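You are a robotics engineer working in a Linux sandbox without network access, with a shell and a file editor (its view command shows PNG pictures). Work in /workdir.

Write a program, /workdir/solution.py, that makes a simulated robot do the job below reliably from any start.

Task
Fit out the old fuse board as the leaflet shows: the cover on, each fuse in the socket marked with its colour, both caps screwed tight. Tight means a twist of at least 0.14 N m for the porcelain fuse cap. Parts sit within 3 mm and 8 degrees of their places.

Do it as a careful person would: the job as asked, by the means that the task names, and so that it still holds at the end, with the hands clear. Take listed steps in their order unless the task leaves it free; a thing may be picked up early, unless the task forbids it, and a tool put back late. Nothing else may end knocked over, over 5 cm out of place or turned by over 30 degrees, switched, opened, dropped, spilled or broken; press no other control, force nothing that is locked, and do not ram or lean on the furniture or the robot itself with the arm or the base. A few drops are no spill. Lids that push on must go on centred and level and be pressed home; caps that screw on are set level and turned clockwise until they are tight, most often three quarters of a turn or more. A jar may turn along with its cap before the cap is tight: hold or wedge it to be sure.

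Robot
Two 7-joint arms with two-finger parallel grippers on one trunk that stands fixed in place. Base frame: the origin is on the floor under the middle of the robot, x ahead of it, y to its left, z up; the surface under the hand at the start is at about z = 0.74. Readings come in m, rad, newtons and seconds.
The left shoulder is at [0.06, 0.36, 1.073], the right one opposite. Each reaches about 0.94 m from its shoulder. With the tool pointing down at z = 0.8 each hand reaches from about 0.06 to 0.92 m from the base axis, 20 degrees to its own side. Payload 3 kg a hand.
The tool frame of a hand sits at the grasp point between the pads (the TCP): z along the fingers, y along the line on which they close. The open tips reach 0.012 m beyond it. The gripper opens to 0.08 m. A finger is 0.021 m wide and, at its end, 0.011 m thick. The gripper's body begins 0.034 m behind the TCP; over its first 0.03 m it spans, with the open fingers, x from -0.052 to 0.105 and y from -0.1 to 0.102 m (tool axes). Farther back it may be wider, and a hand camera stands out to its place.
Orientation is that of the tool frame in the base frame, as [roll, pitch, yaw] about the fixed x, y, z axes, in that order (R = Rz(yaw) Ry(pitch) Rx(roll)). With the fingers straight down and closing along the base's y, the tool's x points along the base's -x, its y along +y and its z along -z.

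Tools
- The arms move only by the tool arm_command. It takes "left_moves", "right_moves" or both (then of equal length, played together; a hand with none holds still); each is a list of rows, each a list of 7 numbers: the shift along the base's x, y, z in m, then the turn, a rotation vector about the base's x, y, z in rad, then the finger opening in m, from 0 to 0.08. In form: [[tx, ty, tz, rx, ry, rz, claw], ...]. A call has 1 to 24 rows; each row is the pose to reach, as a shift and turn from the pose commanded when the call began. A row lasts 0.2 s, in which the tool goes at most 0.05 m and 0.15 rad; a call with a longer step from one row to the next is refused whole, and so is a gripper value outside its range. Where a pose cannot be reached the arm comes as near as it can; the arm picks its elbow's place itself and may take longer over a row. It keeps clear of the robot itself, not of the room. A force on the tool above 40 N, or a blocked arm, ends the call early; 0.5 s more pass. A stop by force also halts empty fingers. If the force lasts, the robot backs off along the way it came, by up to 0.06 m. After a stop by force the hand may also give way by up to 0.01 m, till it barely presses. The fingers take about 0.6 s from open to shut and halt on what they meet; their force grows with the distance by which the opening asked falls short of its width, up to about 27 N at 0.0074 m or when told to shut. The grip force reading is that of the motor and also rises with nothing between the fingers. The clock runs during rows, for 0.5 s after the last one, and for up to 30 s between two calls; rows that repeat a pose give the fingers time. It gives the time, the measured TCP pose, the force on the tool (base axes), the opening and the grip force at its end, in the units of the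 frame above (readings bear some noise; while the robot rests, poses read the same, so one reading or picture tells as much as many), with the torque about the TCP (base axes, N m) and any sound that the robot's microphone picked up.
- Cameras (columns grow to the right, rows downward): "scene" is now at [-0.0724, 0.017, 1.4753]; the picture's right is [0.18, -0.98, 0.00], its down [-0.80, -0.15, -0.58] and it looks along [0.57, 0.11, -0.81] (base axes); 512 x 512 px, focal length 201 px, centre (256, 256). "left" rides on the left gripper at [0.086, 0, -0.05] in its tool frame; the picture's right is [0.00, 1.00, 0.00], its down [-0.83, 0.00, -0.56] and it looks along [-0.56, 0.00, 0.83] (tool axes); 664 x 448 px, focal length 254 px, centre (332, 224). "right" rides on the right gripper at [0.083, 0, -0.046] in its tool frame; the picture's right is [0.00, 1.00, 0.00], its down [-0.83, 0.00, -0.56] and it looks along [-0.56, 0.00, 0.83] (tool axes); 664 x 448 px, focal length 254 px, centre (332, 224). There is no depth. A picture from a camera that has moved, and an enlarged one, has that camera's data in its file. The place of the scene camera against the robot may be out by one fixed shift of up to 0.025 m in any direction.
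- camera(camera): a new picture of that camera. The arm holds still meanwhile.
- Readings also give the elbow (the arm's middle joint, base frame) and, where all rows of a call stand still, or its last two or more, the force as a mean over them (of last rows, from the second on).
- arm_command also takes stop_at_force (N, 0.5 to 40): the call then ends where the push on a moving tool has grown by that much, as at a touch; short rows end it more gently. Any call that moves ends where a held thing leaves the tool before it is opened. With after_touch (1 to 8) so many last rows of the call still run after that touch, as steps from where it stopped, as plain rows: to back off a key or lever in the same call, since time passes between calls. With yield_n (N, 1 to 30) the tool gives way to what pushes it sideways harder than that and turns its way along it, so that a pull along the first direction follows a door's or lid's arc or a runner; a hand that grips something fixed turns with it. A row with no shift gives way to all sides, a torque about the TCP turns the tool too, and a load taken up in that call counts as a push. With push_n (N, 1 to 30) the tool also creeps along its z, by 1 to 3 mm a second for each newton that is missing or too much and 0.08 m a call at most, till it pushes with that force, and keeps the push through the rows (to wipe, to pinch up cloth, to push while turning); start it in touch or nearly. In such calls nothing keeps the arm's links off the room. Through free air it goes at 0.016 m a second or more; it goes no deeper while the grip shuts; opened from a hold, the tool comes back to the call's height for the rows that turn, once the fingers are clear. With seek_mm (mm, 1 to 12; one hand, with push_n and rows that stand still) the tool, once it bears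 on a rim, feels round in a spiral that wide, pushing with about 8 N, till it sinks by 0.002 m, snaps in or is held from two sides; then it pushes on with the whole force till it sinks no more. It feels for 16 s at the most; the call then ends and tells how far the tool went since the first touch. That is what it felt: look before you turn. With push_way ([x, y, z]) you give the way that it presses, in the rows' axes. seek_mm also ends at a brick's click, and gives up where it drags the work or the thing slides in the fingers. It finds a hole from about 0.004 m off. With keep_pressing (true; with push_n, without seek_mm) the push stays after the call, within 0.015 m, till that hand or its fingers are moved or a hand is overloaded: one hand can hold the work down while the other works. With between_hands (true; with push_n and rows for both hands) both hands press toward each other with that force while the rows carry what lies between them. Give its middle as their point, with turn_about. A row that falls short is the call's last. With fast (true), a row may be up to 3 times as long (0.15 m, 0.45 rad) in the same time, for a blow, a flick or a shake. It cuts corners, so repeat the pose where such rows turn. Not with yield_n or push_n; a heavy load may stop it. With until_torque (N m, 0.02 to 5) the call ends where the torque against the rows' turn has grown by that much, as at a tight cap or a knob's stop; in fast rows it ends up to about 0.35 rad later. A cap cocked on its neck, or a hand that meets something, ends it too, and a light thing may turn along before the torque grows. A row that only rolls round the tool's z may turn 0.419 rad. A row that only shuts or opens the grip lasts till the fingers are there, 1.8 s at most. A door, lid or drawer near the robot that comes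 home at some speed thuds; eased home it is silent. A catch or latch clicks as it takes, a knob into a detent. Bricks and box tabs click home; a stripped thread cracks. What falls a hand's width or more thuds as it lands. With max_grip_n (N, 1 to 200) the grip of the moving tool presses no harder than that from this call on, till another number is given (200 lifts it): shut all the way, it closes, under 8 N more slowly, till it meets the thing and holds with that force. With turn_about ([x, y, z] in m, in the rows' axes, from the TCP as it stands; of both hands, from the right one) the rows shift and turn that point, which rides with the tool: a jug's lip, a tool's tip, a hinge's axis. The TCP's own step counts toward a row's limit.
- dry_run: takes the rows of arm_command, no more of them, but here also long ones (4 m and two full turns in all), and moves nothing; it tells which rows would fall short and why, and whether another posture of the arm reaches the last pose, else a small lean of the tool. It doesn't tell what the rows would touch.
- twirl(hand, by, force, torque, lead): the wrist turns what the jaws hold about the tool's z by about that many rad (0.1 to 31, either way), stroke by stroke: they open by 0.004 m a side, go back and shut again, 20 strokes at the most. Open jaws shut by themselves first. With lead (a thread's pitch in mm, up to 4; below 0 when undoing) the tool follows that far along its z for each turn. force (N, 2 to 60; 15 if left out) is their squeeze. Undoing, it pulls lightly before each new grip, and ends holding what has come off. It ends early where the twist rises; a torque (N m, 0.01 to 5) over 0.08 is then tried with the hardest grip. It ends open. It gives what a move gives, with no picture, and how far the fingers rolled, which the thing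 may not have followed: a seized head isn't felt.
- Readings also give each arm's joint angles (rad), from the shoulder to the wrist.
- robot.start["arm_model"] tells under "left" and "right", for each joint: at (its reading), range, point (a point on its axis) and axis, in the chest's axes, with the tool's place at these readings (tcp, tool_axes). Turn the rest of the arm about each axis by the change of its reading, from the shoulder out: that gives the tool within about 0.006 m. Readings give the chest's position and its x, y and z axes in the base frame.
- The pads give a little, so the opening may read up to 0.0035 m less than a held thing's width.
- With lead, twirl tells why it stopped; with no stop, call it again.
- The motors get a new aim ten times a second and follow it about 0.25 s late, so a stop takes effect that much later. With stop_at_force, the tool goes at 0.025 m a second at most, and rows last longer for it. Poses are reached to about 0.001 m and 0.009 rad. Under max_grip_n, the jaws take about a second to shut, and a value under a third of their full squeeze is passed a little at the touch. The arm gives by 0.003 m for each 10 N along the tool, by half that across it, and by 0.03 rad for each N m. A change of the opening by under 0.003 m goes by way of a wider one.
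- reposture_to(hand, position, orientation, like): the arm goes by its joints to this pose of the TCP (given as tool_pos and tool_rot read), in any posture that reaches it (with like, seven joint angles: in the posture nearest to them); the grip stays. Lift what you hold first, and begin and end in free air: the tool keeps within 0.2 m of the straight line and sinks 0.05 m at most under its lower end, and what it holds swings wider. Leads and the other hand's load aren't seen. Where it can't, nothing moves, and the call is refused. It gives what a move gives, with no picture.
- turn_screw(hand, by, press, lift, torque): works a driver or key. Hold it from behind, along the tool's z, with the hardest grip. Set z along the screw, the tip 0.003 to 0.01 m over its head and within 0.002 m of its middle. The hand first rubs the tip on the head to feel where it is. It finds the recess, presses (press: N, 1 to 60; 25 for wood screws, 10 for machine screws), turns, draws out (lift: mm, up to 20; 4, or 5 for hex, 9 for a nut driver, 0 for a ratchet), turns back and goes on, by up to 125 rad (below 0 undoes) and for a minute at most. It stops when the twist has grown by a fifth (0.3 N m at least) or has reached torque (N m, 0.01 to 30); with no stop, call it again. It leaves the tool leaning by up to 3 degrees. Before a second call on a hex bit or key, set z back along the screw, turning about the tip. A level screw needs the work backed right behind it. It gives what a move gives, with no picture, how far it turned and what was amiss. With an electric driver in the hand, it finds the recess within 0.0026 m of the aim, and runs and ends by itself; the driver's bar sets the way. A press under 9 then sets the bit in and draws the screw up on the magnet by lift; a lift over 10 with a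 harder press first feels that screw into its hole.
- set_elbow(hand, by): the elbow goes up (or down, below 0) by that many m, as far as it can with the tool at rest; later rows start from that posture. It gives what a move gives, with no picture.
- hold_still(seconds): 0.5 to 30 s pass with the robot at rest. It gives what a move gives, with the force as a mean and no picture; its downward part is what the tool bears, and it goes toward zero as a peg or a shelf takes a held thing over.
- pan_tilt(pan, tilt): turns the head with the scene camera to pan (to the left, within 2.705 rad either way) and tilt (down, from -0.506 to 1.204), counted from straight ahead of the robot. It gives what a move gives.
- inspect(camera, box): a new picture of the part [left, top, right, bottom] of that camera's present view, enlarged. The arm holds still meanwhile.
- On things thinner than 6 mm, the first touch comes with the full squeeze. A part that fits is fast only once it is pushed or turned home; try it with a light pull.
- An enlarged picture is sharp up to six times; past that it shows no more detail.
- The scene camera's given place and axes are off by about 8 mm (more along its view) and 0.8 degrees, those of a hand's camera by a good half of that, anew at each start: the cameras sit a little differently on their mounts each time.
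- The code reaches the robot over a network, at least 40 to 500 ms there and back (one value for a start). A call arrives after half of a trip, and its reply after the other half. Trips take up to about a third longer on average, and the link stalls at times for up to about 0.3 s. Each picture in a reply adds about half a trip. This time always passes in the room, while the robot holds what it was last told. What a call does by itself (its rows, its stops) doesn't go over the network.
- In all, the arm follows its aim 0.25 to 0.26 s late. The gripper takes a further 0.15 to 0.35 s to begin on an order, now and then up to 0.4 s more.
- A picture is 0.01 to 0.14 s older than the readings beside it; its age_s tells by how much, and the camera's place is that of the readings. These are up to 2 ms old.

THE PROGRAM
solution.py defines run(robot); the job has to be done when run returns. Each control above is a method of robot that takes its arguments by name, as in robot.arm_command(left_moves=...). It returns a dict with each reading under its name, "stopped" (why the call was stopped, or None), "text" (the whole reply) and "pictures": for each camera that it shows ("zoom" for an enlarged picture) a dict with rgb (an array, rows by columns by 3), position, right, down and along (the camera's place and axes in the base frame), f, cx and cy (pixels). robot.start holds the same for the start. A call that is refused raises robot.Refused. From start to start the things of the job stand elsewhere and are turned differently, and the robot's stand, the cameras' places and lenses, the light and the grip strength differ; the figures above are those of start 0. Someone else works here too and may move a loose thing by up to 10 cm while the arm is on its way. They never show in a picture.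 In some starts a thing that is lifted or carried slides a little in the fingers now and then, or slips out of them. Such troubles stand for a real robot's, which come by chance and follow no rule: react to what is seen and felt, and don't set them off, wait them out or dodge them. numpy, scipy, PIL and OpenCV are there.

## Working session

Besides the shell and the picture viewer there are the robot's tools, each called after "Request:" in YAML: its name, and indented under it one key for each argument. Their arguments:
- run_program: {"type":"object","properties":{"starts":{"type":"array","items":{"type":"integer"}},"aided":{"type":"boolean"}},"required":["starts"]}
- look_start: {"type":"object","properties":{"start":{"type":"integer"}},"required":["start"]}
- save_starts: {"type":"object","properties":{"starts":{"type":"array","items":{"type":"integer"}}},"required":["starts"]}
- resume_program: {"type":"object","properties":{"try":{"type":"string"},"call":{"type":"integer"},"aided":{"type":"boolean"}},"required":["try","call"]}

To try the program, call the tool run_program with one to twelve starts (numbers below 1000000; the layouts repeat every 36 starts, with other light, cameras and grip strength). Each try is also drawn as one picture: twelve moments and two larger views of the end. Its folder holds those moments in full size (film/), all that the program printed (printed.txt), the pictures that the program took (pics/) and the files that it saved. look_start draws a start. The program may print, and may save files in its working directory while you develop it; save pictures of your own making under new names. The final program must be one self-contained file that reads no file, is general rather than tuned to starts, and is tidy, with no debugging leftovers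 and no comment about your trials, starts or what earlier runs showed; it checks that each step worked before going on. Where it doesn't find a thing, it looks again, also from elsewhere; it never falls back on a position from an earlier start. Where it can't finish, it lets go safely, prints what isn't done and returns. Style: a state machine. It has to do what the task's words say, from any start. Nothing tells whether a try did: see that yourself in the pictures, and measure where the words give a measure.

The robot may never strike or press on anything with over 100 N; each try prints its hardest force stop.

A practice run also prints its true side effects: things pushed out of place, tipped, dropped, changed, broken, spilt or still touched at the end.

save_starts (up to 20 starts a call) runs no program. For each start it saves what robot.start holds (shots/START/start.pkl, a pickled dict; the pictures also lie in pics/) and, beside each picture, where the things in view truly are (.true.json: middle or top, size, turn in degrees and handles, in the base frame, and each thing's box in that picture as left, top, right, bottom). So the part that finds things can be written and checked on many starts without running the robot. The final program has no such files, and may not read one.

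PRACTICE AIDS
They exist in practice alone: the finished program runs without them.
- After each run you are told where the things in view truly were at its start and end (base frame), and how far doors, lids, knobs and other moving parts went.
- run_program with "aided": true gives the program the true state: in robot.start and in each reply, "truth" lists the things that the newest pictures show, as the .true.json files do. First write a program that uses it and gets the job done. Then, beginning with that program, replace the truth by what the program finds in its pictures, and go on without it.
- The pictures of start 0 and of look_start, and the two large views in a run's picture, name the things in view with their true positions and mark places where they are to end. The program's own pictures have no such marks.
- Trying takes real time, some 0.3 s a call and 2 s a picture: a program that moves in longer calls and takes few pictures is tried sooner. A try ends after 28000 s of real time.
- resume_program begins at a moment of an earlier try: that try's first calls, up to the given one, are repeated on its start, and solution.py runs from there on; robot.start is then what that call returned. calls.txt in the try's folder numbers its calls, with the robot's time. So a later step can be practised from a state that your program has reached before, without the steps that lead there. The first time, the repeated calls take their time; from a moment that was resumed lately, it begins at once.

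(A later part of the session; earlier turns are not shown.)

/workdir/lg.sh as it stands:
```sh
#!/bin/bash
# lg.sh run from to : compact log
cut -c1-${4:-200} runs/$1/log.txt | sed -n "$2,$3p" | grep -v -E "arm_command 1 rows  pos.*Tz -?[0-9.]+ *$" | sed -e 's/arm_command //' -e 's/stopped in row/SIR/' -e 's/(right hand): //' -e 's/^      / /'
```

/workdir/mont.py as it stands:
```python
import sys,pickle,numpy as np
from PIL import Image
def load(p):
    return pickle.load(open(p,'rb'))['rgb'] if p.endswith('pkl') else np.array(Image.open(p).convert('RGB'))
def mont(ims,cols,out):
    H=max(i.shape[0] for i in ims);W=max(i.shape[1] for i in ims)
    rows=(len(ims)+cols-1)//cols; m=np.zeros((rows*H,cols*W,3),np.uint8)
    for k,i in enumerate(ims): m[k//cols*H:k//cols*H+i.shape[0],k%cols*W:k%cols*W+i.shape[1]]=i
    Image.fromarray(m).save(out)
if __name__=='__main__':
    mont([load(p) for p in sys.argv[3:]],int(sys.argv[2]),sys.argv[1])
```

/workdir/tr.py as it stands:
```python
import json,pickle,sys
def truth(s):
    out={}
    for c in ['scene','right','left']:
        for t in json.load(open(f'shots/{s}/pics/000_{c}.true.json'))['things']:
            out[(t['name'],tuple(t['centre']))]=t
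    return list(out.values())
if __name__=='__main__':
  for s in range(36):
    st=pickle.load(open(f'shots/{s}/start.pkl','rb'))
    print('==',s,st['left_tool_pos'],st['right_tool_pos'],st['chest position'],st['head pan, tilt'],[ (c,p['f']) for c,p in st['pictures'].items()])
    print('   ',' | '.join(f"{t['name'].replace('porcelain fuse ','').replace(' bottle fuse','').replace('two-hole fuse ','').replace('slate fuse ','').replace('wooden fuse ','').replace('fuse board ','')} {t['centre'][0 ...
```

```bash
cd /workdir && cat src/g_job.py
```

```text
# ---------------------------------------------------------------- the job

STEPS = ("cover", None), ("green fuse", "green"), ("red fuse", "red"), ("cap", "green"), ("cap", "red")
LOOKOUTS = np.array([(x, y, TABLE) for x, y in
                     ((0.6, -0.2), (0.5, 0.15), (0.8, 0.0), (0.8, -0.35), (0.45, -0.55), (0.35, -0.2))])
PATIENCE = 8  # setbacks in one step
IN_HAND = np.array([0.003, 0.001, 0.004, 0.01, 0.06, 0.01])
IN_PLACE = np.array([0.0007, 0.0007, 0.005, 0, 0, 0])


class Job:
    """A state machine: each state is a method that returns the next. A Setback leads to recover."""

    def __init__(self, robot):
        self.robot = robot
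        readings = dict(robot.start)
        self.arms = [Arm(robot, side, readings) for side in ("right", "left")]
        self.scene = None
        self.steps = list(STEPS)
        self.plan = None
        self.in_hand = None  # the pose of the held part in the tool's axes
        self.on_board = None  # the step's part, once it may be in its place
        self.tight = False
        self.setbacks = 0

    def run(self):
        state = self.survey
        while state:
            try:
                state = state()
            except (Setback, self.robot.Refused) as trouble:
                print(f"Setback in {state.__name__}: {trouble}")
                self.setbacks += 1
                state = self.recover if self.setbacks <= PATIENCE else self.give_up

    # -- states

    def survey(self):
        """Find the board and take stock of what is round it."""
        self.rise(self.arms[0])
        self.rest(self.arms[1])
        views = [arm.first_view for arm in self.arms]
        for view in chain(views[:], map(self.look_at, LOOKOUTS)):
            boards = detect(view, "board")
            if boards and boards[0].score > SURE:
                scene = Scene(boards[0])
                scene.survey(views + self.calibrate(scene.board))
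                self.scene = scene
                return self.choose
        raise Setback("the board is nowhere to be seen")

    def choose(self):
        """Settle which part comes next, which arm takes it, and how."""
        parts = self.candidates()
        if not parts:
            return self.search
        part = parts[0]
        self.plan = self.best_plan(part, [None])
        if not self.plan:
            radius = np.linalg.norm(part.points[:, :2] - part.at[:2], axis=1).max()
            self.plan = self.best_plan(part, self.scene.free_spots(radius, part)[:60:6])
        if not self.plan:
            self.scene.loose.remove(part)
            raise Setback(f"there is no way to take the {self.kind} where it stands")
        return self.approach

    def search(self):
        """Look round the table for the step's part."""
        for spot in [self.scene.board.at, *LOOKOUTS]:
            view = self.look_at(spot)
            self.scene.follow_board(view)
            self.scene.note(view)
            if self.candidates():
                return self.choose
        raise Setback(f"the {self.kind} is nowhere to be seen")

    def approach(self):
        """Go over the part and see whether all is still as planned."""
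        plan, scene = self.plan, self.scene
        self.take_over(plan.arm)
        self.arm.opening = plan.grip.opening
        self.travel(backed(plan.pick, HOVER))
        view = self.arm.look()
        if plan.part in scene.loose:
            scene.loose.remove(plan.part)
        scene.follow_board(view)
        scene.note(view)
        found = [part for part in self.candidates() if distance(part.at, plan.part.at) < 0.02]
        if not found:
            raise Setback(f"the {self.kind} is not where it was seen")
        plan.part = fit(found[0], [view], self.slack, 0.003)
        if plan.part.score < SURE:
            plan.part.kind, plan.part.score = "other", SURE
            raise Setback(f"this is no {self.kind}")
        _, plan.pick = best_pose(self.arm, self.kind, plan.part.pose, plan.grip.hold, scene.obstacles(plan.part),
                                 plan.grip.opening)
        if plan.pick is None:
            raise Setback("something is in the hand's way")
        return self.grasp

    def grasp(self):
        """Go down round the part, look once more, shut the fingers and lift."""
        arm, plan, part = self.arm, self.plan, self.plan.part
        hold = inverse(part.pose) @ plan.pick
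        self.reach_down(plan.pick)
        fit(part, [arm.look(part.points)], self.slack, 0.003)
        if part.score < FAINT or distance((part.pose @ hold)[:3, 3], plan.pick[:3, 3]) > 0.005:
            raise Setback(f"the {self.kind} is not between the fingers")
        arm.settle(part.pose @ hold, 0.001)
        self.in_hand = inverse(hold)
        self.in_hand[::2, 3] = (inverse(arm.pose) @ part.pose)[::2, 3]
        self.scene.loose.remove(part)
        arm.grip(0)
        self.check_hold()
        arm.go(raised(arm.pose, HOVER))
        return self.carry

    def carry(self):
        """Bring the part over its place, and measure both it and the board there."""
        arm, scene = self.arm, self.scene
        self.check_hold()
        above = 0.02 if self.plan.spot is not None else self.part.stages[0] + 0.012
        goal = self.goal
        self.travel(raised(self.tool_for(goal), above))
        if self.plan.spot is not None:
            return self.put_down
        self.on_board = Thing(self.kind, goal)
        view = arm.look()
        view.hide(self.held.points)
        if not scene.follow_board(view):
            self.rise(arm)
            raise Setback("the board is not where it was")
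        if distance(self.goal[:3, 3], goal[:3, 3]) > 0.01:
            return self.carry
        self.measure_hold(arm.look(self.held.points))
        return self.insert

    def put_down(self):
        """Stand the part on the table, to take it anew from there."""
        self.arm.go(raised(self.tool_for(self.goal), -0.003), stop_at_force=TOUCH)
        self.scene.loose.append(self.held)
        self.let_go(self.plan.grip.opening)
        return self.choose

    def insert(self):
        """Lower the part into its place; where it catches, feel for the way in."""
        arm = self.arm
        home = self.tool_for(self.goal)
        deepest = home[2, 3] + (THREAD_DEPTH if self.kind == "cap" else 0)
        limit = deepest - 0.003
        if self.kind != "cover":  # the fingers stop short of the socket's rim
            limit = max(limit, TABLE + RIM_TOP * MM - lowest(home, FINGER_BOXES) + 0.002)
            deepest = max(deepest, limit)
        for height in self.part.stages:
            if arm.go(raised(home, height), stop_at_force=TOUCH):
                break
            arm.settle(raised(home, height), 0.0005)
        else:
            arm.creep_to(limit)
        self.check_hold()
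        if arm.height > deepest + 0.0025:
            self.feel_in()
        if arm.height > deepest + 0.005:
            arm.go(raised(arm.pose, 0.03))
            raise Setback(f"the {self.kind} did not go in")
        self.let_go(self.plan.grip.opening)
        return self.check

    def check(self):
        """See how the part sits, and what it still needs."""
        scene = self.scene
        self.travel(backed(self.pose_on(Thing(self.kind, self.goal)), HOVER))
        view = self.arm.look()
        self.on_board = self.seen_in_place(view) if scene.follow_board(view) else None
        if not self.on_board:
            raise Setback(f"the {self.kind} is not in its place")
        proud = self.on_board.at[2] - self.goal[2, 3]
        if self.kind == "cap" and not (self.tight and proud < 0.0025):
            return self.tighten
        return self.seat if proud > 0.002 else self.next_step

    def seat(self):
        """Take hold again, higher up, and work the part home."""
        self.arm.opening = self.part.width + SPARE_OPENING
        self.reach_down(self.pose_on(self.on_board))
        self.arm.grip(0)
        self.feel_in()
        self.let_go(self.part.width + SPARE_OPENING)
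        self.setbacks += 1
        return self.check if self.setbacks <= PATIENCE else self.give_up

    def tighten(self):
        """Screw the cap down stroke by stroke, slowly near its end, until its twist rises."""
        arm = self.arm
        arm.opening = opening = self.part.width + 0.01
        proud = self.on_board.at[2] - self.goal[2, 3]
        home = arm.join(np.r_[arm.split(self.goal @ holding_at(self.part.tips_home))[:6], STROKE / 2])
        self.reach_down(raised(home, proud))
        while proud > -THREAD_PITCH:
            arm.settle(raised(home, max(proud, 0)), 0.0007)
            arm.grip(0)
            sink = THREAD_PITCH * STROKE / (2 * np.pi)
            if arm.screw(STROKE, 0.3 if proud - sink > 0.001 else 0.125, THREAD_PITCH * (proud > 0), until_torque=0.12):
                self.tight = self.twist_home()
                break
            proud -= sink
            arm.grip(opening)
            arm.screw(-STROKE, 0.4)
        self.let_go(opening)
        self.setbacks += 1
        return self.check if self.setbacks <= PATIENCE else self.give_up

    def next_step(self):
        kind, label = self.steps.pop(0)
        self.scene.fitted[label] = kind
        self.scene.reshape_board()
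        self.plan, self.on_board, self.tight, self.setbacks = None, None, False, 0
        return self.choose if self.steps else self.finish

    def recover(self):
        """After a setback: carry on with a part that is still held, else get clear and look again."""
        if self.holding:
            return self.carry
        self.let_go(max(self.arm.opening, 0.04))
        if not self.scene:
            return self.survey
        return self.check if self.on_board else self.choose

    def give_up(self):
        """Leave a held part on the table, get clear, and tell what is not done."""
        print("Not done:", ", ".join(f"{kind} ({label} socket)" if label else kind for kind, label in self.steps))
        if not self.holding:
            self.let_go(max(self.arm.opening, 0.04))
            self.rise(self.arm)
        return None

    def finish(self):
        self.rise(self.arm)
        print("The board is fitted out.")
        return None

    # -- the step at hand

    @property
    def kind(self):
        return self.steps[0][0]

    @property
    def part(self):
        return PARTS[self.kind]

    @property
    def slack(self):
        return FLAT * (1, 1, 1, 1, 1, self.kind == "cover")

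    @property
    def seat_pose(self):
        return self.scene.place_on_board(self.steps[0][1], self.part.seat)

    @property
    def goal(self):
        return self.seat_pose if self.plan.spot is None else self.plan.spot

    @property
    def held(self):
        return Thing(self.kind, self.arm.pose @ self.in_hand, SURE)

    @property
    def holding(self):
        return self.in_hand is not None and abs(self.arm.gap - self.plan.grip.width + 0.001) < 0.004

    def candidates(self):
        return [thing for thing in self.scene.loose if thing.kind == self.kind]

    # -- planning

    def best_plan(self, part, spots):
        """The cheapest way to bring a part to the board (spot None) or to one of these spots."""
        obstacles, best = self.scene.obstacles(part), None
        for arm, grip in product(self.arms, grips(self.kind)):
            cost = grip.cost + 0.5 * (arm is not self.arm)
            if best and cost > best.cost:
                continue
            pick_cost, pick = best_pose(arm, self.kind, part.pose, grip.hold, obstacles, grip.opening)
            for spot in spots if pick is not None else ():
                if spot is None and not grip.fits:
                    continue
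                where = self.seat_pose if spot is None else frame(spot, rotvec(part.pose))
                total = cost + pick_cost + best_pose(arm, self.kind, where, grip.hold, obstacles,
                                                     None if spot is None else grip.opening)[0]
                if total < (best.cost if best else np.inf):
                    best = Plan(total, arm, part, grip, pick, None if spot is None else where)
        return best

    def tool_for(self, goal):
        """The tool pose that has the held part at its goal."""
        pose = best_pose(self.arm, self.kind, goal, inverse(self.in_hand), self.scene.obstacles())[1]
        if pose is None:
            raise Setback(f"the {self.kind} cannot be brought to its place as it is held")
        return pose

    def pose_on(self, thing):
        """The tool pose to work on a part that sits on the board."""
        pose = best_pose(self.arm, self.kind, thing.pose, holding_at(self.part.tips_home), self.scene.obstacles())[1]
        if pose is None:
            raise Setback("the board is out of reach")
        return pose

    # -- looking

    def look_at(self, spot, roll=0.0):
        self.arm.opening = 0.08
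        self.rise(self.arm)
        self.arm.go(self.arm.viewpoint(spot, roll))
        return self.arm.look()

    def calibrate(self, board):
        """Fit the board and the camera's mount to pictures from three sides; gives the whole pictures."""
        views, zooms = [], []
        for roll in (-1.0, 0.0, 1.0):
            views.append(self.look_at(board.at + 0.03 * UP, roll))
            zooms.append(self.arm.look(board.points))
        for within in (0.015, 0.004):
            fit(board, zooms, FLAT, within, mount_slack=np.repeat((0.004, 0.006), 3))
        if board.score < SURE:
            self.arm.mount[:] = 0
            raise Setback("the pictures of the board do not agree")
        self.arm.calibrated = True
        return views

    def measure_hold(self, view):
        """Find the part in the fingers, where it may have slid down."""
        tries = [fit(Thing(self.kind, raised(self.held.pose, -slide)), [view], IN_HAND, 0.003, self.arm.pose,
                     self.scene.board) for slide in (0, 0.004, 0.008, 0.012)]
        best = max(tries, key=lambda thing: thing.score - 10 * distance(thing.at, self.held.at))
        if best.score > FAINT:
            self.in_hand = inverse(self.arm.pose) @ best.pose

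    def seen_in_place(self, view):
        """The step's part as the picture shows it on the board, or None."""
        scene = self.scene
        shape = SHAPES["cover"][:1] if self.kind == "cover" else None
        tries = [fit(Thing(self.kind, raised(self.goal, proud), shape=shape,
                           hidden_below=-1 if shape else RIM_TOP * MM - self.part.seat - proud + 0.001),
                     [view], IN_PLACE, 0.003, behind=scene.board) for proud in (0, 0.004, 0.008, 0.012)]
        best = max(tries, key=lambda thing: thing.score)
        return best if best.score > FAINT else None

    # -- moving

    def rise(self, arm):
        if arm.height < OVER_ALL - 0.01:
            arm.go(arm.within_reach(raised(arm.pose, OVER_ALL - arm.height)))

    def rest(self, arm):
        self.rise(arm)
        arm.go(arm.resting)

    def take_over(self, arm):
        if arm is not self.arm:
            self.rest(self.arm)
            self.arm = arm
        if not arm.calibrated:
            self.calibrate(self.scene.board)

    def travel(self, goal):
        """Move to a pose by the lowest route that keeps clear of all things."""
        arm, obstacles = self.arm, self.scene.obstacles()
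        start = arm.pose
        load = None if self.in_hand is None else Thing(self.kind, self.in_hand).points
        routes = [[goal]] + [[arm.within_reach(raised(pose, max(0, height - pose[2, 3]))) for pose in (start, goal)]
                             + [goal] for height in (0.89, 0.96, OVER_ALL)]

        def room(route):
            poses = arm.path([start, *route], 0.015)
            return min(ROOMY, *(arm.clearance(pose, obstacles, max(arm.opening, arm.gap), load) for pose in poses))

        if arm.go(*max(routes, key=lambda route: round(room(route) / 0.005))):
            raise Setback("the arm was stopped on its way")

    def reach_down(self, pose):
        """Bring the open fingers down along their length."""
        self.travel(backed(pose, HOVER))
        self.arm.settle(backed(pose, HOVER), 0.002)
        if self.arm.go(pose, stop_at_force=TOUCH):
            raise Setback("the fingers met something on their way down")

    def feel_in(self):
        self.arm.rows([np.zeros(6)] * 4, push_n=6, seek_mm=3, push_way=[0, 0, -1])

    def twist_home(self):
        """Turn on by small steps while measuring the twist; tells whether it got high enough."""
        twists = []
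        for _ in range(12):
            self.arm.screw(0.04, 0.04)
            twists.append(self.arm.twist)
            self.arm.grip(0)
            twists.append(self.arm.twist)
            if np.mean(twists[-4:]) > TIGHT_TWIST and len(twists) >= 4:
                return True
        return False

    def let_go(self, opening):
        """Open the fingers and draw them back."""
        self.in_hand = None
        self.arm.grip(opening)
        if self.arm.height < 0.87:
            self.arm.go(backed(self.arm.pose, HOVER), pace=0.5)

    def check_hold(self):
        if not self.holding:
            raise Setback(f"the {self.kind} is not in the fingers")


def run(robot):
    Job(robot).run()
```

View /workdir/start0/pics/000_scene.png

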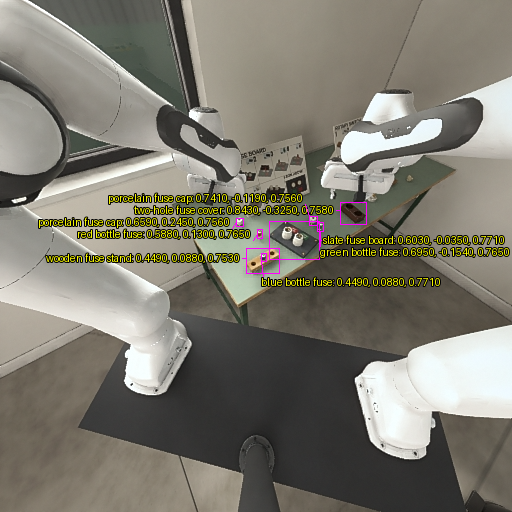

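```bash
cd /workdir && ls runs runs/* | head -80; cat tl.py ov.py lay.py t7.py; ls shots | wc -l
```

```text
runs:
002_start1
004_start17
005_start17
006_start17
007_start17
008_start17
009_start17
010_start17
011_start17
012_start17
013_start18
014_start1
014_start2
014_start20
014_start5
015_start10
016_start10
017_start1
017_start17
017_start8
018_start10
018_start17
018_start18
018_start2
018_start5
018_start8
019_start2

runs/002_start1:
pics

runs/004_start17:
calls.txt
film
film.png
l1.pkl
l1.png
pics
printed.txt
solution.py
z_l0.pkl
z_l0.png
z_l1.pkl
z_l1.png
z_l2.pkl
z_l2.png
z_l3.pkl
z_l3.png
z_scene.pkl
z_scene.png

runs/005_start17:
b_a.pkl
b_az.pkl
b_b.pkl
b_bz.pkl
b_c.pkl
b_cz.pkl
calls.txt
cap_a.pkl
cap_az.pkl
cap_b.pkl
cap_bz.pkl
cov_a.pkl
cov_az.pkl
film
film.png
fing.pkl
fingz.pkl
green_a.pkl
green_az.pkl
green_b.pkl
green_bz.pkl
pics
printed.txt
solution.py

runs/006_start17:
b0.pkl
import pickle,numpy as np,cv2,json,time
from scipy.spatial.transform import Rotation
import main as S
from tr import truth
from mont import mont
np.set_printoptions(precision=2,suppress=True,linewidth=200)
KIND={'slate fuse board':'board','two-hole fuse cover':'cover','red bottle fuse':'red fuse','green bottle fuse':'green fuse','porcelain fuse cap':'cap','wooden fuse stand':'stand'}
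def toolpose(r,h): return S.frame(r[h+'_tool_pos'],Rotation.from_euler('xyz',r[h+'_tool_rot']).as_rotvec())
def startview(s,h):
    st=pickle.load(open(f'shots/{s}/start.pkl','rb'))
    return S.View(st['pictures'][h],toolpose(st,h),st[h+'_opening'],np.zeros(6))
def pklview(f,mount):
    p=pickle.load(open(f,'rb')); r=p['reading']; h=p.get('hand','right')
    if h+'_tool_pos' in r: return S.View(p,toolpose(r,h),r[h+'_opening'],mount)
    v=S.View(p,np.eye(4),0.08,mount)
    cam=np.eye(4); cam[:3,:3]=np.array([[0,1,0],[-.8267,0,-.5625],[-.5625,0,.8267]]).T; cam[:3,3]=(0.0864,0,-0.05); v.tool=v.given@np.linalg.inv(cam); return v
def things(s):
    return [S.Thing(KIND[t['name']],S.frame((*t['centre'][:2],S.TABLE),(0,0,np.radians(t['yaw'])))) for t in truth(s) if t['name'] in KIND]
def overlay(v,ths,scale=2,crop=None,pad=25):
    im=cv2.resize(np.uint8(v.rgb),None,fx=scale,fy=scale,interpolation=cv2.INTER_CUBIC); allp=[]
    for th in ths:
        pts,n,seen,cl=v.edges(th,2); px=v.project(S.apply(th.pose,pts)); allp.append(px)
        for p,q,c in zip(px,seen,cl):
            good=c>0.5 and np.linalg.norm(p-q)<1.3
            cv2.circle(im,tuple(np.int32(((p+.5)*scale-.5)*16)),16,(0,255,255) if good else (255,0,255),-1,cv2.LINE_AA,4)
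    if crop:
        a=np.vstack(allp); lo=np.maximum((a.min(0)-pad)*scale,0).astype(int); hi=((a.max(0)+pad)*scale).astype(int); im=im[lo[1]:hi[1],lo[0]:hi[0]]
    return im
def vload(f,mount=None):
    p=pickle.load(open(f,'rb')); g=p['given']
    pic=dict(rgb=p['rgb'],f=p['focal'],cx=p['centre'][0]+.5,cy=p['centre'][1]+.5,position=g[:3,3],right=g[:3,0],down=g[:3,1],along=g[:3,2])
    v=S.View(pic,p['tool'],p['gap'],p['mount'].copy() if mount is None else mount); v.t=p['t']; v.side=p['side']; return v
# overlay: python3 ov.py out.png  run:vNNN:kind:x,y,z[,yaw] ...
import sys
from tl import *
def one(spec):
    parts=spec.split(':'); v=vload(f'runs/{parts[0]}/v{int(parts[1]):03d}.pkl')
    if len(parts)==2: return np.uint8(v.rgb)
    c=[float(x) for x in parts[3].split(',')]
    th=S.Thing(parts[2].replace('_',' '),S.frame(c[:3],(0,0,np.radians(c[3]) if len(c)>3 else 0)))
    im=overlay(v,[th],1); im[v.masked>0]=im[v.masked>0]*0.7
    return im
if __name__=='__main__': mont([one(s) for s in sys.argv[3:]],int(sys.argv[2]),sys.argv[1])
import pickle,numpy as np
from tr import truth
for s in range(36):
    st=pickle.load(open(f'shots/{s}/start.pkl','rb'))
    T=truth(s)
    b=[t for t in T if t['name']=='slate fuse board'][0]
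    c=np.array(b['centre'][:2]); y=np.radians(b['yaw']); R=np.array([[np.cos(y),np.sin(y)],[-np.sin(y),np.cos(y)]])
    sh={'two-hole fuse cover':'cov','red bottle fuse':'R','green bottle fuse':'G','porcelain fuse cap':'cap','wooden fuse stand':'st'}
    print(s,'B %.2f,%.2f y%d'%(*c,b['yaw']),'|',' '.join('%s %.2f,%.2f'%(sh.get(t['name'],t['name'][:12]),*t['centre'][:2])+(' y%d'%t['yaw'] if t['name'] in('two-hole fuse cover',) else '') for t in sorted(T,key=lambda t:t['name']) if t['name'] in sh), '|', set(t['name'] for t in T)-set(sh)-{'slate fuse board','blue bottle fuse'} or '')
from tl import *
for s in (1,5,20,2):
    vs=[startview(s,'left'),startview(s,'right')]+[vload(f'runs/014_start{s}/v00{i}.pkl') for i in (0,2,4)]
    T=[t for t in truth(s) if 'leaflet' in t['name']]
    print(s,[(t['centre'],t['yaw']+90) for t in T])
    t0=time.time()
    for L in S.find_leaflets(vs): print('   ',L.at,np.degrees(S.rotvec(L.pose)[2]),L.score)
    print(time.time()-t0)
    th=things(s)
    for v in vs[2:]:
        out=[]
        for k in S.CUES:
            for d in S.detect(v,k):
                if d.score>0.4:
                    e=min([S.distance(d.at[:2],t.at[:2]) for t in th if t.kind==k]+[9])
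                    out.append('%s %.2f e%.0f'%(k,d.score,e*1000))
        print('  ',' | '.join(out))
36
```

```bash
cd /workdir && python3 lay.py; grep -n -E "^[0-9.]+ [A-Z_]+ |!!" runs/018_start10/log.txt | sed -n 20,60p | cut -c1-150
```

```text
0 B 0.60,-0.04 y59 | G 0.69,-0.15 cap 0.66,0.24 cap 0.74,-0.12 R 0.59,0.13 cov 0.84,-0.33 y37 st 0.45,0.09 | 
1 B 0.64,-0.02 y-83 | G 0.58,0.14 cap 0.43,0.00 cap 0.75,0.07 R 0.51,0.10 cov 0.81,-0.17 y-44 st 0.45,0.09 | {'fuse board leaflet'}
2 B 0.34,-0.45 y-64 | G 0.48,-0.45 cap 0.45,-0.27 cap 0.52,-0.60 R 0.41,-0.20 cov 0.36,-0.68 y-167 st 0.33,-0.20 | {'fuse board leaflet'}
3 B 0.57,-0.16 y143 | G 0.40,-0.14 cap 0.62,0.16 cap 0.40,-0.23 R 0.51,0.04 cov 0.53,-0.35 y-40 st 0.48,0.14 | {'porcelain switch insert', 'fuse board leaflet'}
4 B 0.68,-0.05 y16 | G 0.51,0.18 cap 0.59,0.19 cap 0.88,-0.09 R 0.68,0.18 cov 0.81,-0.21 y130 st 0.52,0.09 | 
5 B 0.65,-0.14 y-22 | G 0.42,0.10 cap 0.63,0.06 cap 0.74,-0.02 R 0.62,0.13 cov 0.92,-0.28 y40 st 0.48,-0.02 | 
6 B 0.71,-0.11 y-66 | G 0.53,0.14 cap 0.49,-0.04 cap 0.82,0.01 R 0.71,0.14 cov 0.81,-0.32 y45 st 0.52,0.02 | {'fuse board leaflet'}
7 B 0.72,-0.12 y-103 | G 0.57,0.09 cap 0.66,0.08 cap 0.92,-0.26 R 0.66,-0.28 cov 0.82,-0.36 y-81 st 0.48,-0.02 | {'fuse board leaflet'}
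8 B 0.46,-0.17 y89 | G 0.33,-0.07 cap 0.52,0.13 cap 0.51,-0.33 R 0.45,0.02 cov 0.45,-0.46 y-81 st 0.38,0.04 | {'fuse board leaflet'}
9 B 0.72,-0.12 y-40 | G 0.65,-0.20 cap 0.53,0.02 cap 0.68,-0.27 R 0.62,0.02 cov 0.89,-0.26 y-89 st 0.48,-0.02 | {'fuse board leaflet'}
10 B 0.44,-0.63 y-94 | G 0.34,-0.39 cap 0.42,-0.27 cap 0.44,-0.48 R 0.25,-0.34 cov 0.30,-0.55 y-117 st 0.33,-0.20 | {'fuse board leaflet'}
11 B 0.45,-0.16 y-96 | G 0.50,0.00 cap 0.51,0.13 cap 0.57,-0.24 R 0.54,0.00 cov 0.41,-0.42 y-75 st 0.38,0.04 | {'fuse board leaflet'}
12 B 0.52,-0.08 y-176 | G 0.46,0.03 cap 0.66,-0.15 cap 0.49,-0.22 R 0.40,0.20 cov 0.50,-0.33 y100 st 0.48,0.14 | {'fuse board leaflet'}
13 B 0.73,-0.08 y-129 | G 0.80,-0.18 cap 0.65,0.09 cap 0.72,-0.26 R 0.45,0.12 cov 0.83,-0.30 y-38 st 0.52,0.02 | 
14 B 0.37,-0.11 y-82 | G 0.45,0.23 cap 0.52,-0.01 cap 0.59,-0.08 R 0.47,0.13 cov 0.37,-0.42 y-162 st 0.38,0.14 | {'fuse board leaflet'}
15 B 0.66,-0.05 y75 | G 0.49,0.13 cap 0.53,0.16 cap 0.68,-0.27 R 0.25,0.11 cov 0.91,-0.12 y-131 st 0.41,0.05 | {'fuse board leaflet'}
16 B 0.43,-0.48 y-81 | G 0.43,-0.33 cap 0.41,-0.28 cap 0.45,-0.66 R 0.35,-0.05 cov 0.29,-0.61 y-102 st 0.33,-0.20 | {'fuse board leaflet'}
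17 B 0.54,-0.18 y36 | G 0.47,0.10 cap 0.44,0.05 cap 0.36,-0.12 R 0.54,0.18 cov 0.58,0.04 y85 st 0.43,0.29 | {'porcelain switch insert', 'knurled brass ring', 'fuse board leaflet'}
18 B 0.69,-0.07 y-44 | G 0.82,-0.02 cap 0.55,0.11 cap 0.59,0.06 R 0.52,-0.06 cov 0.93,-0.18 y100 st 0.48,0.05 | {'fuse board leaflet'}
19 B 0.73,-0.15 y-165 | G 0.65,-0.03 cap 0.63,0.03 cap 0.81,-0.35 R 0.59,-0.09 cov 0.89,-0.26 y71 st 0.48,-0.02 | {'fuse board leaflet'}
20 B 0.65,-0.02 y161 | G 0.52,0.32 cap 0.51,0.07 cap 0.73,0.12 R 0.40,0.04 cov 0.90,-0.12 y134 st 0.41,0.12 | {'fuse board leaflet'}
21 B 0.67,-0.04 y44 | G 0.61,0.15 cap 0.52,0.18 cap 0.82,0.02 R 0.42,0.02 cov 0.82,-0.18 y148 st 0.45,0.09 | 
22 B 0.64,-0.05 y130 | G 0.44,-0.06 cap 0.58,0.11 cap 0.81,-0.06 R 0.53,0.08 cov 0.79,-0.23 y-13 st 0.41,0.05 | {'fuse board leaflet'}
23 B 0.46,-0.02 y-177 | G 0.57,0.11 cap 0.37,-0.13 cap 0.45,-0.20 R 0.51,0.18 cov 0.55,-0.23 y172 st 0.38,0.14 | {'fuse board leaflet'}
24 B 0.70,-0.02 y-159 | G 0.57,0.14 cap 0.51,0.17 cap 0.78,-0.22 R 0.47,-0.01 cov 0.59,-0.17 y-44 st 0.45,0.09 | {'fuse board leaflet'}
25 B 0.55,-0.16 y-96 | G 0.45,-0.23 cap 0.69,0.04 cap 0.72,-0.27 R 0.47,0.13 cov 0.71,-0.13 y-92 st 0.53,0.10 | {'fuse board leaflet'}
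26 B 0.58,-0.06 y-41 | G 0.35,0.03 cap 0.59,0.09 cap 0.65,-0.21 R 0.45,0.16 cov 0.71,-0.31 y-65 st 0.41,0.05 | {'fuse board leaflet'}
27 B 0.64,-0.06 y-67 | G 0.61,0.14 cap 0.47,0.14 cap 0.70,0.07 R 0.55,-0.17 cov 0.85,-0.15 y-109 st 0.41,0.05 | {'fuse board leaflet'}
28 B 0.74,-0.12 y41 | G 0.58,-0.14 cap 0.59,0.08 cap 0.78,-0.29 R 0.40,0.04 cov 0.88,-0.31 y57 st 0.52,-0.05 | {'fuse board leaflet'}
29 B 0.68,-0.12 y-47 | G 0.79,-0.02 cap 0.59,-0.19 cap 0.63,-0.24 R 0.50,-0.13 cov 0.85,-0.26 y51 st 0.48,-0.02 | 
30 B 0.61,-0.07 y-48 | G 0.52,-0.15 cap 0.69,0.06 cap 0.75,-0.27 R 0.49,-0.10 cov 0.84,-0.21 y25 st 0.41,0.05 | {'fuse board leaflet'}
31 B 0.78,-0.13 y-145 | G 0.36,0.28 cap 0.39,0.05 cap 0.57,0.08 R 0.59,0.17 cov 0.54,-0.03 y172 st 0.41,0.12 | {'fuse board leaflet'}
32 B 0.62,-0.10 y-81 | G 0.78,-0.05 cap 0.52,0.07 cap 0.84,-0.15 R 0.46,0.12 cov 0.78,-0.32 y-104 st 0.45,0.02 | {'fuse board leaflet'}
33 B 0.73,-0.13 y148 | G 0.41,0.12 cap 0.62,0.12 cap 0.79,0.02 R 0.66,0.07 cov 0.85,-0.30 y-158 st 0.52,0.02 | 
34 B 0.67,-0.09 y40 | G 0.56,0.00 cap 0.59,-0.23 cap 0.91,-0.15 R 0.36,0.08 cov 0.82,-0.29 y55 st 0.45,0.02 | {'fuse board leaflet'}
35 B 0.64,-0.06 y140 | G 0.81,-0.07 cap 0.39,0.17 cap 0.63,-0.25 R 0.56,-0.16 cov 0.74,-0.21 y-152 st 0.41,0.05 | {'fuse board leaflet'}
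127:94.6 INSERT [('red fuse', 'red')]
135:108.3 CHECK [('red fuse', 'red')]
143:109.7 NEXT_STEP [('red fuse', 'red')]
144:109.7 CHOOSE [('cap', 'green')]
146:109.7 APPROACH [('cap', 'green')]
152:112.7 GRASP [('cap', 'green')]
157:  !! Setback('the cap is not between the fingers')
158:121.2 RECOVER [('cap', 'green')]
161:123.6 CHOOSE [('cap', 'green')]
163:123.6 APPROACH [('cap', 'green')]
169:125.0 GRASP [('cap', 'green')]
179:135.3 CARRY [('cap', 'green')]
188:139.0 INSERT [('cap', 'green')]
193:145.2 CHECK [('cap', 'green')]
201:146.2 TIGHTEN [('cap', 'green')]
241:215.3 CHECK [('cap', 'green')]
249:217.9 NEXT_STEP [('cap', 'green')]
250:217.9 CHOOSE [('cap', 'red')]
252:217.9 APPROACH [('cap', 'red')]
258:221.4 GRASP [('cap', 'red')]
266:230.2 CARRY [('cap', 'red')]
272:  !! Setback('the board is not where it was')
273:237.5 RECOVER [('cap', 'red')]
274:237.5 CARRY [('cap', 'red')]
279:239.5 CARRY [('cap', 'red')]
288:241.4 INSERT [('cap', 'red')]
292:  !! Setback('the cap did not go in')
293:261.2 RECOVER [('cap', 'red')]
294:261.2 CARRY [('cap', 'red')]
303:262.3 INSERT [('cap', 'red')]
307:  !! Setback('the cap did not go in')
308:282.1 RECOVER [('cap', 'red')]
309:282.1 CARRY [('cap', 'red')]
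318:283.2 INSERT [('cap', 'red')]
322:  !! Setback('the cap did not go in')
323:302.8 RECOVER [('cap', 'red')]
324:302.8 CARRY [('cap', 'red')]
333:303.9 INSERT [('cap', 'red')]
337:  !! Setback('the cap did not go in')
338:323.7 RECOVER [('cap', 'red')]
339:323.7 CARRY [('cap', 'red')]
```

```bash
cd /workdir && ./lg.sh 018_start10 144 300 220
```

```text
109.7 CHOOSE [('cap', 'green')]
   plan: cost 0.15 right pick [-0.31   0.395  0.763  0.    -0.     0.     0.572] gripcost 0.00 spot None
109.7 APPROACH [('cap', 'green')]
 112.7 8 rows  pos [0.4358, -0.4811, 0.8226] gap 0.0481 F [-0.4, 0.9, 0.5] Tz 0.02  
    v021 whole
 fit[follow_board] board score 0.86 at [0.4384, -0.6312, 0.74] moved [-4.2 -0.9  0. ] tilt 0.0
 fit[approach] cap score 0.85 at [0.4365, -0.4794, 0.74] moved [-0. -0.  0.] tilt 0.0
   loose: [('stand', [0.33, -0.204], 0.95), ('cap', [0.436, -0.479], 0.85), ('cap', [0.42, -0.269], 0.79)]
112.7 GRASP [('cap', 'green')]
 118.1 17 rows  pos [0.4354, -0.4788, 0.8232] gap 0.0481 F [0.0, 0.6, 0.4] Tz 0.01  
 121.2 2 rows {'stop_at_force': 4} pos [0.437, -0.4793, 0.7623] gap 0.0481 F [0.4, -0.1, 1.0] Tz 0.01  
    v022 zoom
 fit[grasp] cap score 0.59 at [0.4417, -0.4807, 0.74] moved [ 5.2 -1.3  0. ] tilt 0.0
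  !! Setback('the cap is not between the fingers')
121.2 RECOVER [('cap', 'green')]
 123.6 4 rows  pos [0.4363, -0.4793, 0.8229] gap 0.0481 F [-0.6, 0.0, 0.1] Tz -0.02  
123.6 CHOOSE [('cap', 'green')]
   plan: cost 0.16 right pick [-0.306  0.4    0.763 -0.    -0.     0.    -1.788] gripcost 0.00 spot None
123.6 APPROACH [('cap', 'green')]
    v023 whole
 fit[follow_board] board score 0.94 at [0.4432, -0.6336, 0.74] moved [ 4.7 -2.4  0. ] tilt 0.0
 fit[approach] cap score 1.00 at [0.4416, -0.4809, 0.74] moved [-0.  0.  0.] tilt 0.0
   loose: [('cap', [0.442, -0.481], 1.0), ('stand', [0.33, -0.204], 0.95), ('cap', [0.42, -0.269], 0.79)]
125.0 GRASP [('cap', 'green')]
 129.8 2 rows {'stop_at_force': 4} pos [0.4403, -0.4812, 0.7626] gap 0.0481 F [-0.6, -0.5, -0.4] Tz -0.03  
    v024 zoom
 fit[grasp] cap score 0.62 at [0.4418, -0.4806, 0.74] moved [0.2 0.3 0. ] tilt 0.0
 135.3 2 rows  pos [0.4415, -0.4802, 0.8237] gap 0.0327 F [0.1, -0.6, -0.3] Tz 0.01  
135.3 CARRY [('cap', 'green')]
 139.0 12 rows  pos [0.462, -0.6043, 0.8407] gap 0.0331 F [-0.5, -0.2, -0.6] Tz 0.01  
    v025 whole
 fit[follow_board] board score 0.87 at [0.4422, -0.6308, 0.74] moved [-0.9  2.8  0. ] tilt 0.0
    v026 zoom
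 fit[measure_hold] cap score 0.54 at [0.4629, -0.6008, 0.8184] moved [0.3 3.3 0.5] tilt 1.0
 fit[measure_hold] cap score 0.15 at [0.4652, -0.6042, 0.8136] moved [ 2.7 -0.1 -0.3] tilt 3.4
 fit[measure_hold] cap score 0.10 at [0.4631, -0.6038, 0.8082] moved [ 0.5  0.3 -1.7] tilt 1.2
 fit[measure_hold] cap score 0.10 at [0.4644, -0.6039, 0.8038] moved [ 1.9  0.3 -2.1] tilt 2.4
139.0 INSERT [('cap', 'green')]
 140.8 1 rows {'stop_at_force': 4} pos [0.4605, -0.6045, 0.8284] gap 0.0331 F [-0.7, 0.1, -0.7] Tz -0.03  
 142.5 5 rows {'stop_at_force': 4} pos [0.4604, -0.6041, 0.8233] gap 0.0331 F [0.5, 0.0, 0.0] Tz 0.01 SIR 5 the force on the tool changed by as much as was asked; the  
 145.2 4 rows  pos [0.4613, -0.604, 0.8825] gap 0.0480 F [0.0, 0.5, -1.0] Tz 0.03  
145.2 CHECK [('cap', 'green')]
    v027 whole
 fit[follow_board] board score 0.78 at [0.4418, -0.6308, 0.74] moved [-0.5  0.   0. ] tilt 0.0
 fit[seen_in_place] cap score 0.98 at [0.46, -0.6008, 0.8012] moved [-0.1  0.3  8.7] tilt 0.0
 fit[seen_in_place] cap score 0.98 at [0.46, -0.6008, 0.8012] moved [-0.2  0.3  4.7] tilt 0.0
 fit[seen_in_place] cap score 0.98 at [0.4599, -0.6008, 0.8013] moved [-0.2  0.3  0.8] tilt 0.0
 fit[seen_in_place] cap score 0.97 at [0.4597, -0.6008, 0.8015] moved [-0.4  0.3 -3. ] tilt 0.0
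146.2 TIGHTEN [('cap', 'green')]
 150.1 12 rows  pos [0.4584, -0.601, 0.8863] gap 0.0437 F [-0.9, -0.2, 0.6] Tz -0.01  
 153.1 2 rows {'stop_at_force': 4} pos [0.4599, -0.6009, 0.8255] gap 0.0437 F [-0.2, 0.8, 0.3] Tz -0.01  
 158.3 10 rows {'until_torque': 0.12} pos [0.4593, -0.6036, 0.824] gap 0.0332 F [-1.1, -7.6, -0.2] Tz -0.03  
 162.5 8 rows  pos [0.4607, -0.6006, 0.8244] gap 0.0436 F [0.4, -0.3, 0.4] Tz -0.02  
 167.4 10 rows {'until_torque': 0.12} pos [0.4591, -0.5996, 0.8227] gap 0.0330 F [-3.7, 5.2, 0.9] Tz 0.00  
 171.3 8 rows  pos [0.4606, -0.6008, 0.8221] gap 0.0440 F [-0.5, -0.3, 0.5] Tz -0.05  
 175.8 10 rows {'until_torque': 0.12} pos [0.4594, -0.6, 0.8203] gap 0.0332 F [-3.2, 6.5, 2.1] Tz 0.05  
 180.0 8 rows  pos [0.461, -0.601, 0.821] gap 0.0444 F [-1.4, -0.5, 1.0] Tz -0.05  
 186.9 10 rows {'until_torque': 0.12} pos [0.4596, -0.6002, 0.819] gap 0.0330 F [-3.5, 2.7, 0.6] Tz -0.03  
 190.8 8 rows  pos [0.4589, -0.601, 0.8186] gap 0.0443 F [-0.3, 0.6, 0.2] Tz -0.02  
 198.3 24 rows {'until_torque': 0.12} pos [0.4599, -0.5999, 0.8181] gap 0.0327 F [-4.5, 5.9, -0.8] Tz -0.02  
 202.1 8 rows  pos [0.4605, -0.601, 0.8175] gap 0.0435 F [0.2, -0.6, 0.3] Tz -0.01  
 205.6 24 rows {'until_torque': 0.12} pos [0.46, -0.6009, 0.8174] gap 0.0331 F [-0.3, 0.1, 0.8] Tz -0.08 SIR 5 the torque grew by the amount asked; the commanded pose is  
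 215.3 4 rows  pos [0.4589, -0.6008, 0.8776] gap 0.0442 F [0.5, 0.1, 0.3] Tz -0.02  
215.3 CHECK [('cap', 'green')]
 217.9 7 rows  pos [0.4611, -0.6015, 0.8771] gap 0.0442 F [0.2, -0.3, -0.1] Tz 0.00  
    v028 whole
 fit[follow_board] board score 0.77 at [0.4418, -0.6273, 0.74] moved [0.  3.5 0. ] tilt 0.0
 fit[seen_in_place] cap score 0.87 at [0.4597, -0.5972, 0.7923] moved [-0.2  0.3 -0.2] tilt 0.0
 fit[seen_in_place] cap score 0.84 at [0.4597, -0.5973, 0.7924] moved [-0.2  0.2 -4.1] tilt 0.0
 fit[seen_in_place] cap score 0.84 at [0.4596, -0.5973, 0.7925] moved [-0.3  0.2 -8. ] tilt 0.0
 fit[seen_in_place] cap score 0.12 at [0.4598, -0.5973, 0.8031] moved [-0.1  0.2 -1.4] tilt 0.0
217.9 NEXT_STEP [('cap', 'green')]
217.9 CHOOSE [('cap', 'red')]
   plan: cost 0.12 right pick [ 0.248  0.371  0.763  0.    -0.     0.    -0.772] gripcost 0.00 spot None
217.9 APPROACH [('cap', 'red')]
 221.4 9 rows  pos [0.4208, -0.2691, 0.8233] gap 0.0479 F [0.8, -0.8, -0.1] Tz -0.01  
    v029 whole
 fit[follow_board] board score 0.00 at [0.4418, -0.6273, 0.74] moved [0. 0. 0.] tilt 0.0
 fit[approach] cap score 0.97 at [0.4199, -0.2665, 0.74] moved [-0.1 -0.   0. ] tilt 0.0
   loose: [('stand', [0.331, -0.201], 0.99), ('cap', [0.42, -0.267], 0.97)]
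221.4 GRASP [('cap', 'red')]
 226.4 2 rows {'stop_at_force': 4} pos [0.4204, -0.2657, 0.7622] gap 0.0479 F [0.5, 0.8, -0.1] Tz 0.02  
    v030 zoom
 fit[grasp] cap score 0.66 at [0.4196, -0.2667, 0.74] moved [-0.3 -0.2  0. ] tilt 0.0
 230.2 2 rows  pos [0.4201, -0.2662, 0.8245] gap 0.0330 F [0.0, 0.6, -1.4] Tz -0.02  
230.2 CARRY [('cap', 'red')]
 234.4 10 rows  pos [0.4544, -0.6584, 0.8381] gap 0.0329 F [0.7, -0.8, 0.1] Tz -0.01  
    v031 whole
 fit[follow_board] board score 0.05 at [0.4402, -0.6256, 0.74] moved [-1.5  1.7  0. ] tilt 0.0
 fit[follow_board] board score 0.31 at [0.4096, -0.664, 0.74] moved [1.5 1.1 0. ] tilt 0.0
 237.5 5 rows  pos [0.4544, -0.6604, 1.0522] gap 0.0329 F [0.1, 0.3, 0.0] Tz 0.00  
  !! Setback('the board is not where it was')
237.5 RECOVER [('cap', 'red')]
237.5 CARRY [('cap', 'red')]
 239.5 5 rows  pos [0.4561, -0.6587, 0.84] gap 0.0329 F [0.3, 0.4, -1.0] Tz -0.02  
    v032 whole
 fit[follow_board] board score 0.04 at [0.441, -0.6255, 0.74] moved [-0.8  1.8  0. ] tilt 0.0
 fit[follow_board] board score 0.83 at [0.4152, -0.6613, 0.74] moved [-0.1  0.1  0. ] tilt 0.0
239.5 CARRY [('cap', 'red')]
    v033 whole
 fit[follow_board] board score 0.82 at [0.4153, -0.6621, 0.74] moved [ 0.2 -0.8  0. ] tilt 0.0
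    v034 zoom
 fit[measure_hold] cap score 0.09 at [0.4314, -0.6936, 0.8198] moved [ 0.6  0.7 -1.2] tilt 0.8
 fit[measure_hold] cap score 0.11 at [0.4336, -0.6928, 0.8156] moved [ 2.9  1.5 -1.4] tilt 1.7
 fit[measure_hold] cap score 0.14 at [0.4304, -0.6946, 0.8138] moved [-0.3 -0.3  0.8] tilt 1.4
 fit[measure_hold] cap score 0.11 at [0.4327, -0.6939, 0.8083] moved [ 2.   0.4 -0.7] tilt 0.6
241.4 INSERT [('cap', 'red')]
 243.2 1 rows {'stop_at_force': 4} pos [0.4292, -0.6949, 0.8427] gap 0.0329 F [-0.1, 0.3, -0.9] Tz 0.01 SIR 1 the force on the tool changed by as much as was asked; the  
 260.4 4 rows {'push_n': 6, 'seek_mm': 3, 'push_way': [0, 0, -1]} pos [0.4297, -0.6922, 0.8408] gap 0.0329 F [-1.5, -1.0, 4.3] Tz 0.03  the right tool went since the first touch: [-0.0001, 0.0021, -0.000
  !! Setback('the cap did not go in')
261.2 RECOVER [('cap', 'red')]
261.2 CARRY [('cap', 'red')]
    v035 whole
 fit[follow_board] board score 0.89 at [0.4155, -0.662, 0.74] moved [0.2 0.1 0. ] tilt 0.0
    v036 zoom
 fit[measure_hold] cap score 0.11 at [0.4296, -0.6941, 0.816] moved [ 0.2 -0.3 -3.4] tilt 2.5
 fit[measure_hold] cap score 0.15 at [0.4292, -0.6944, 0.8158] moved [-0.2 -0.6  0.4] tilt 3.4
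```

```bash
cd /workdir && python3 ov.py pics/a.png 3 018_start10:21:cap:0.4365,-0.4794,0.74 018_start10:23:cap:0.4416,-0.4809,0.74 018_start10:24:cap:0.4418,-0.4806,0.74 018_start10:26:cap:0.4629,-0.6008,0.8184 018_start10:30:cap:0.4196,-0.2667,0.74 018_start10:34; ls runs/018_start10/pics | sed -n 1,12p; grep -h -o -E "left the tool.{0,60}|slip.{0,80}|thud.{0,40}" runs/*/log.txt runs/*/printed.txt | sort | uniq -c | head
```

```text
000_left.json
000_left.png
000_right.json
000_right.png
000_scene.json
000_scene.png
004_right.json
004_right.png
005_zoom.json
005_zoom.png
007_right.json
007_right.png
```

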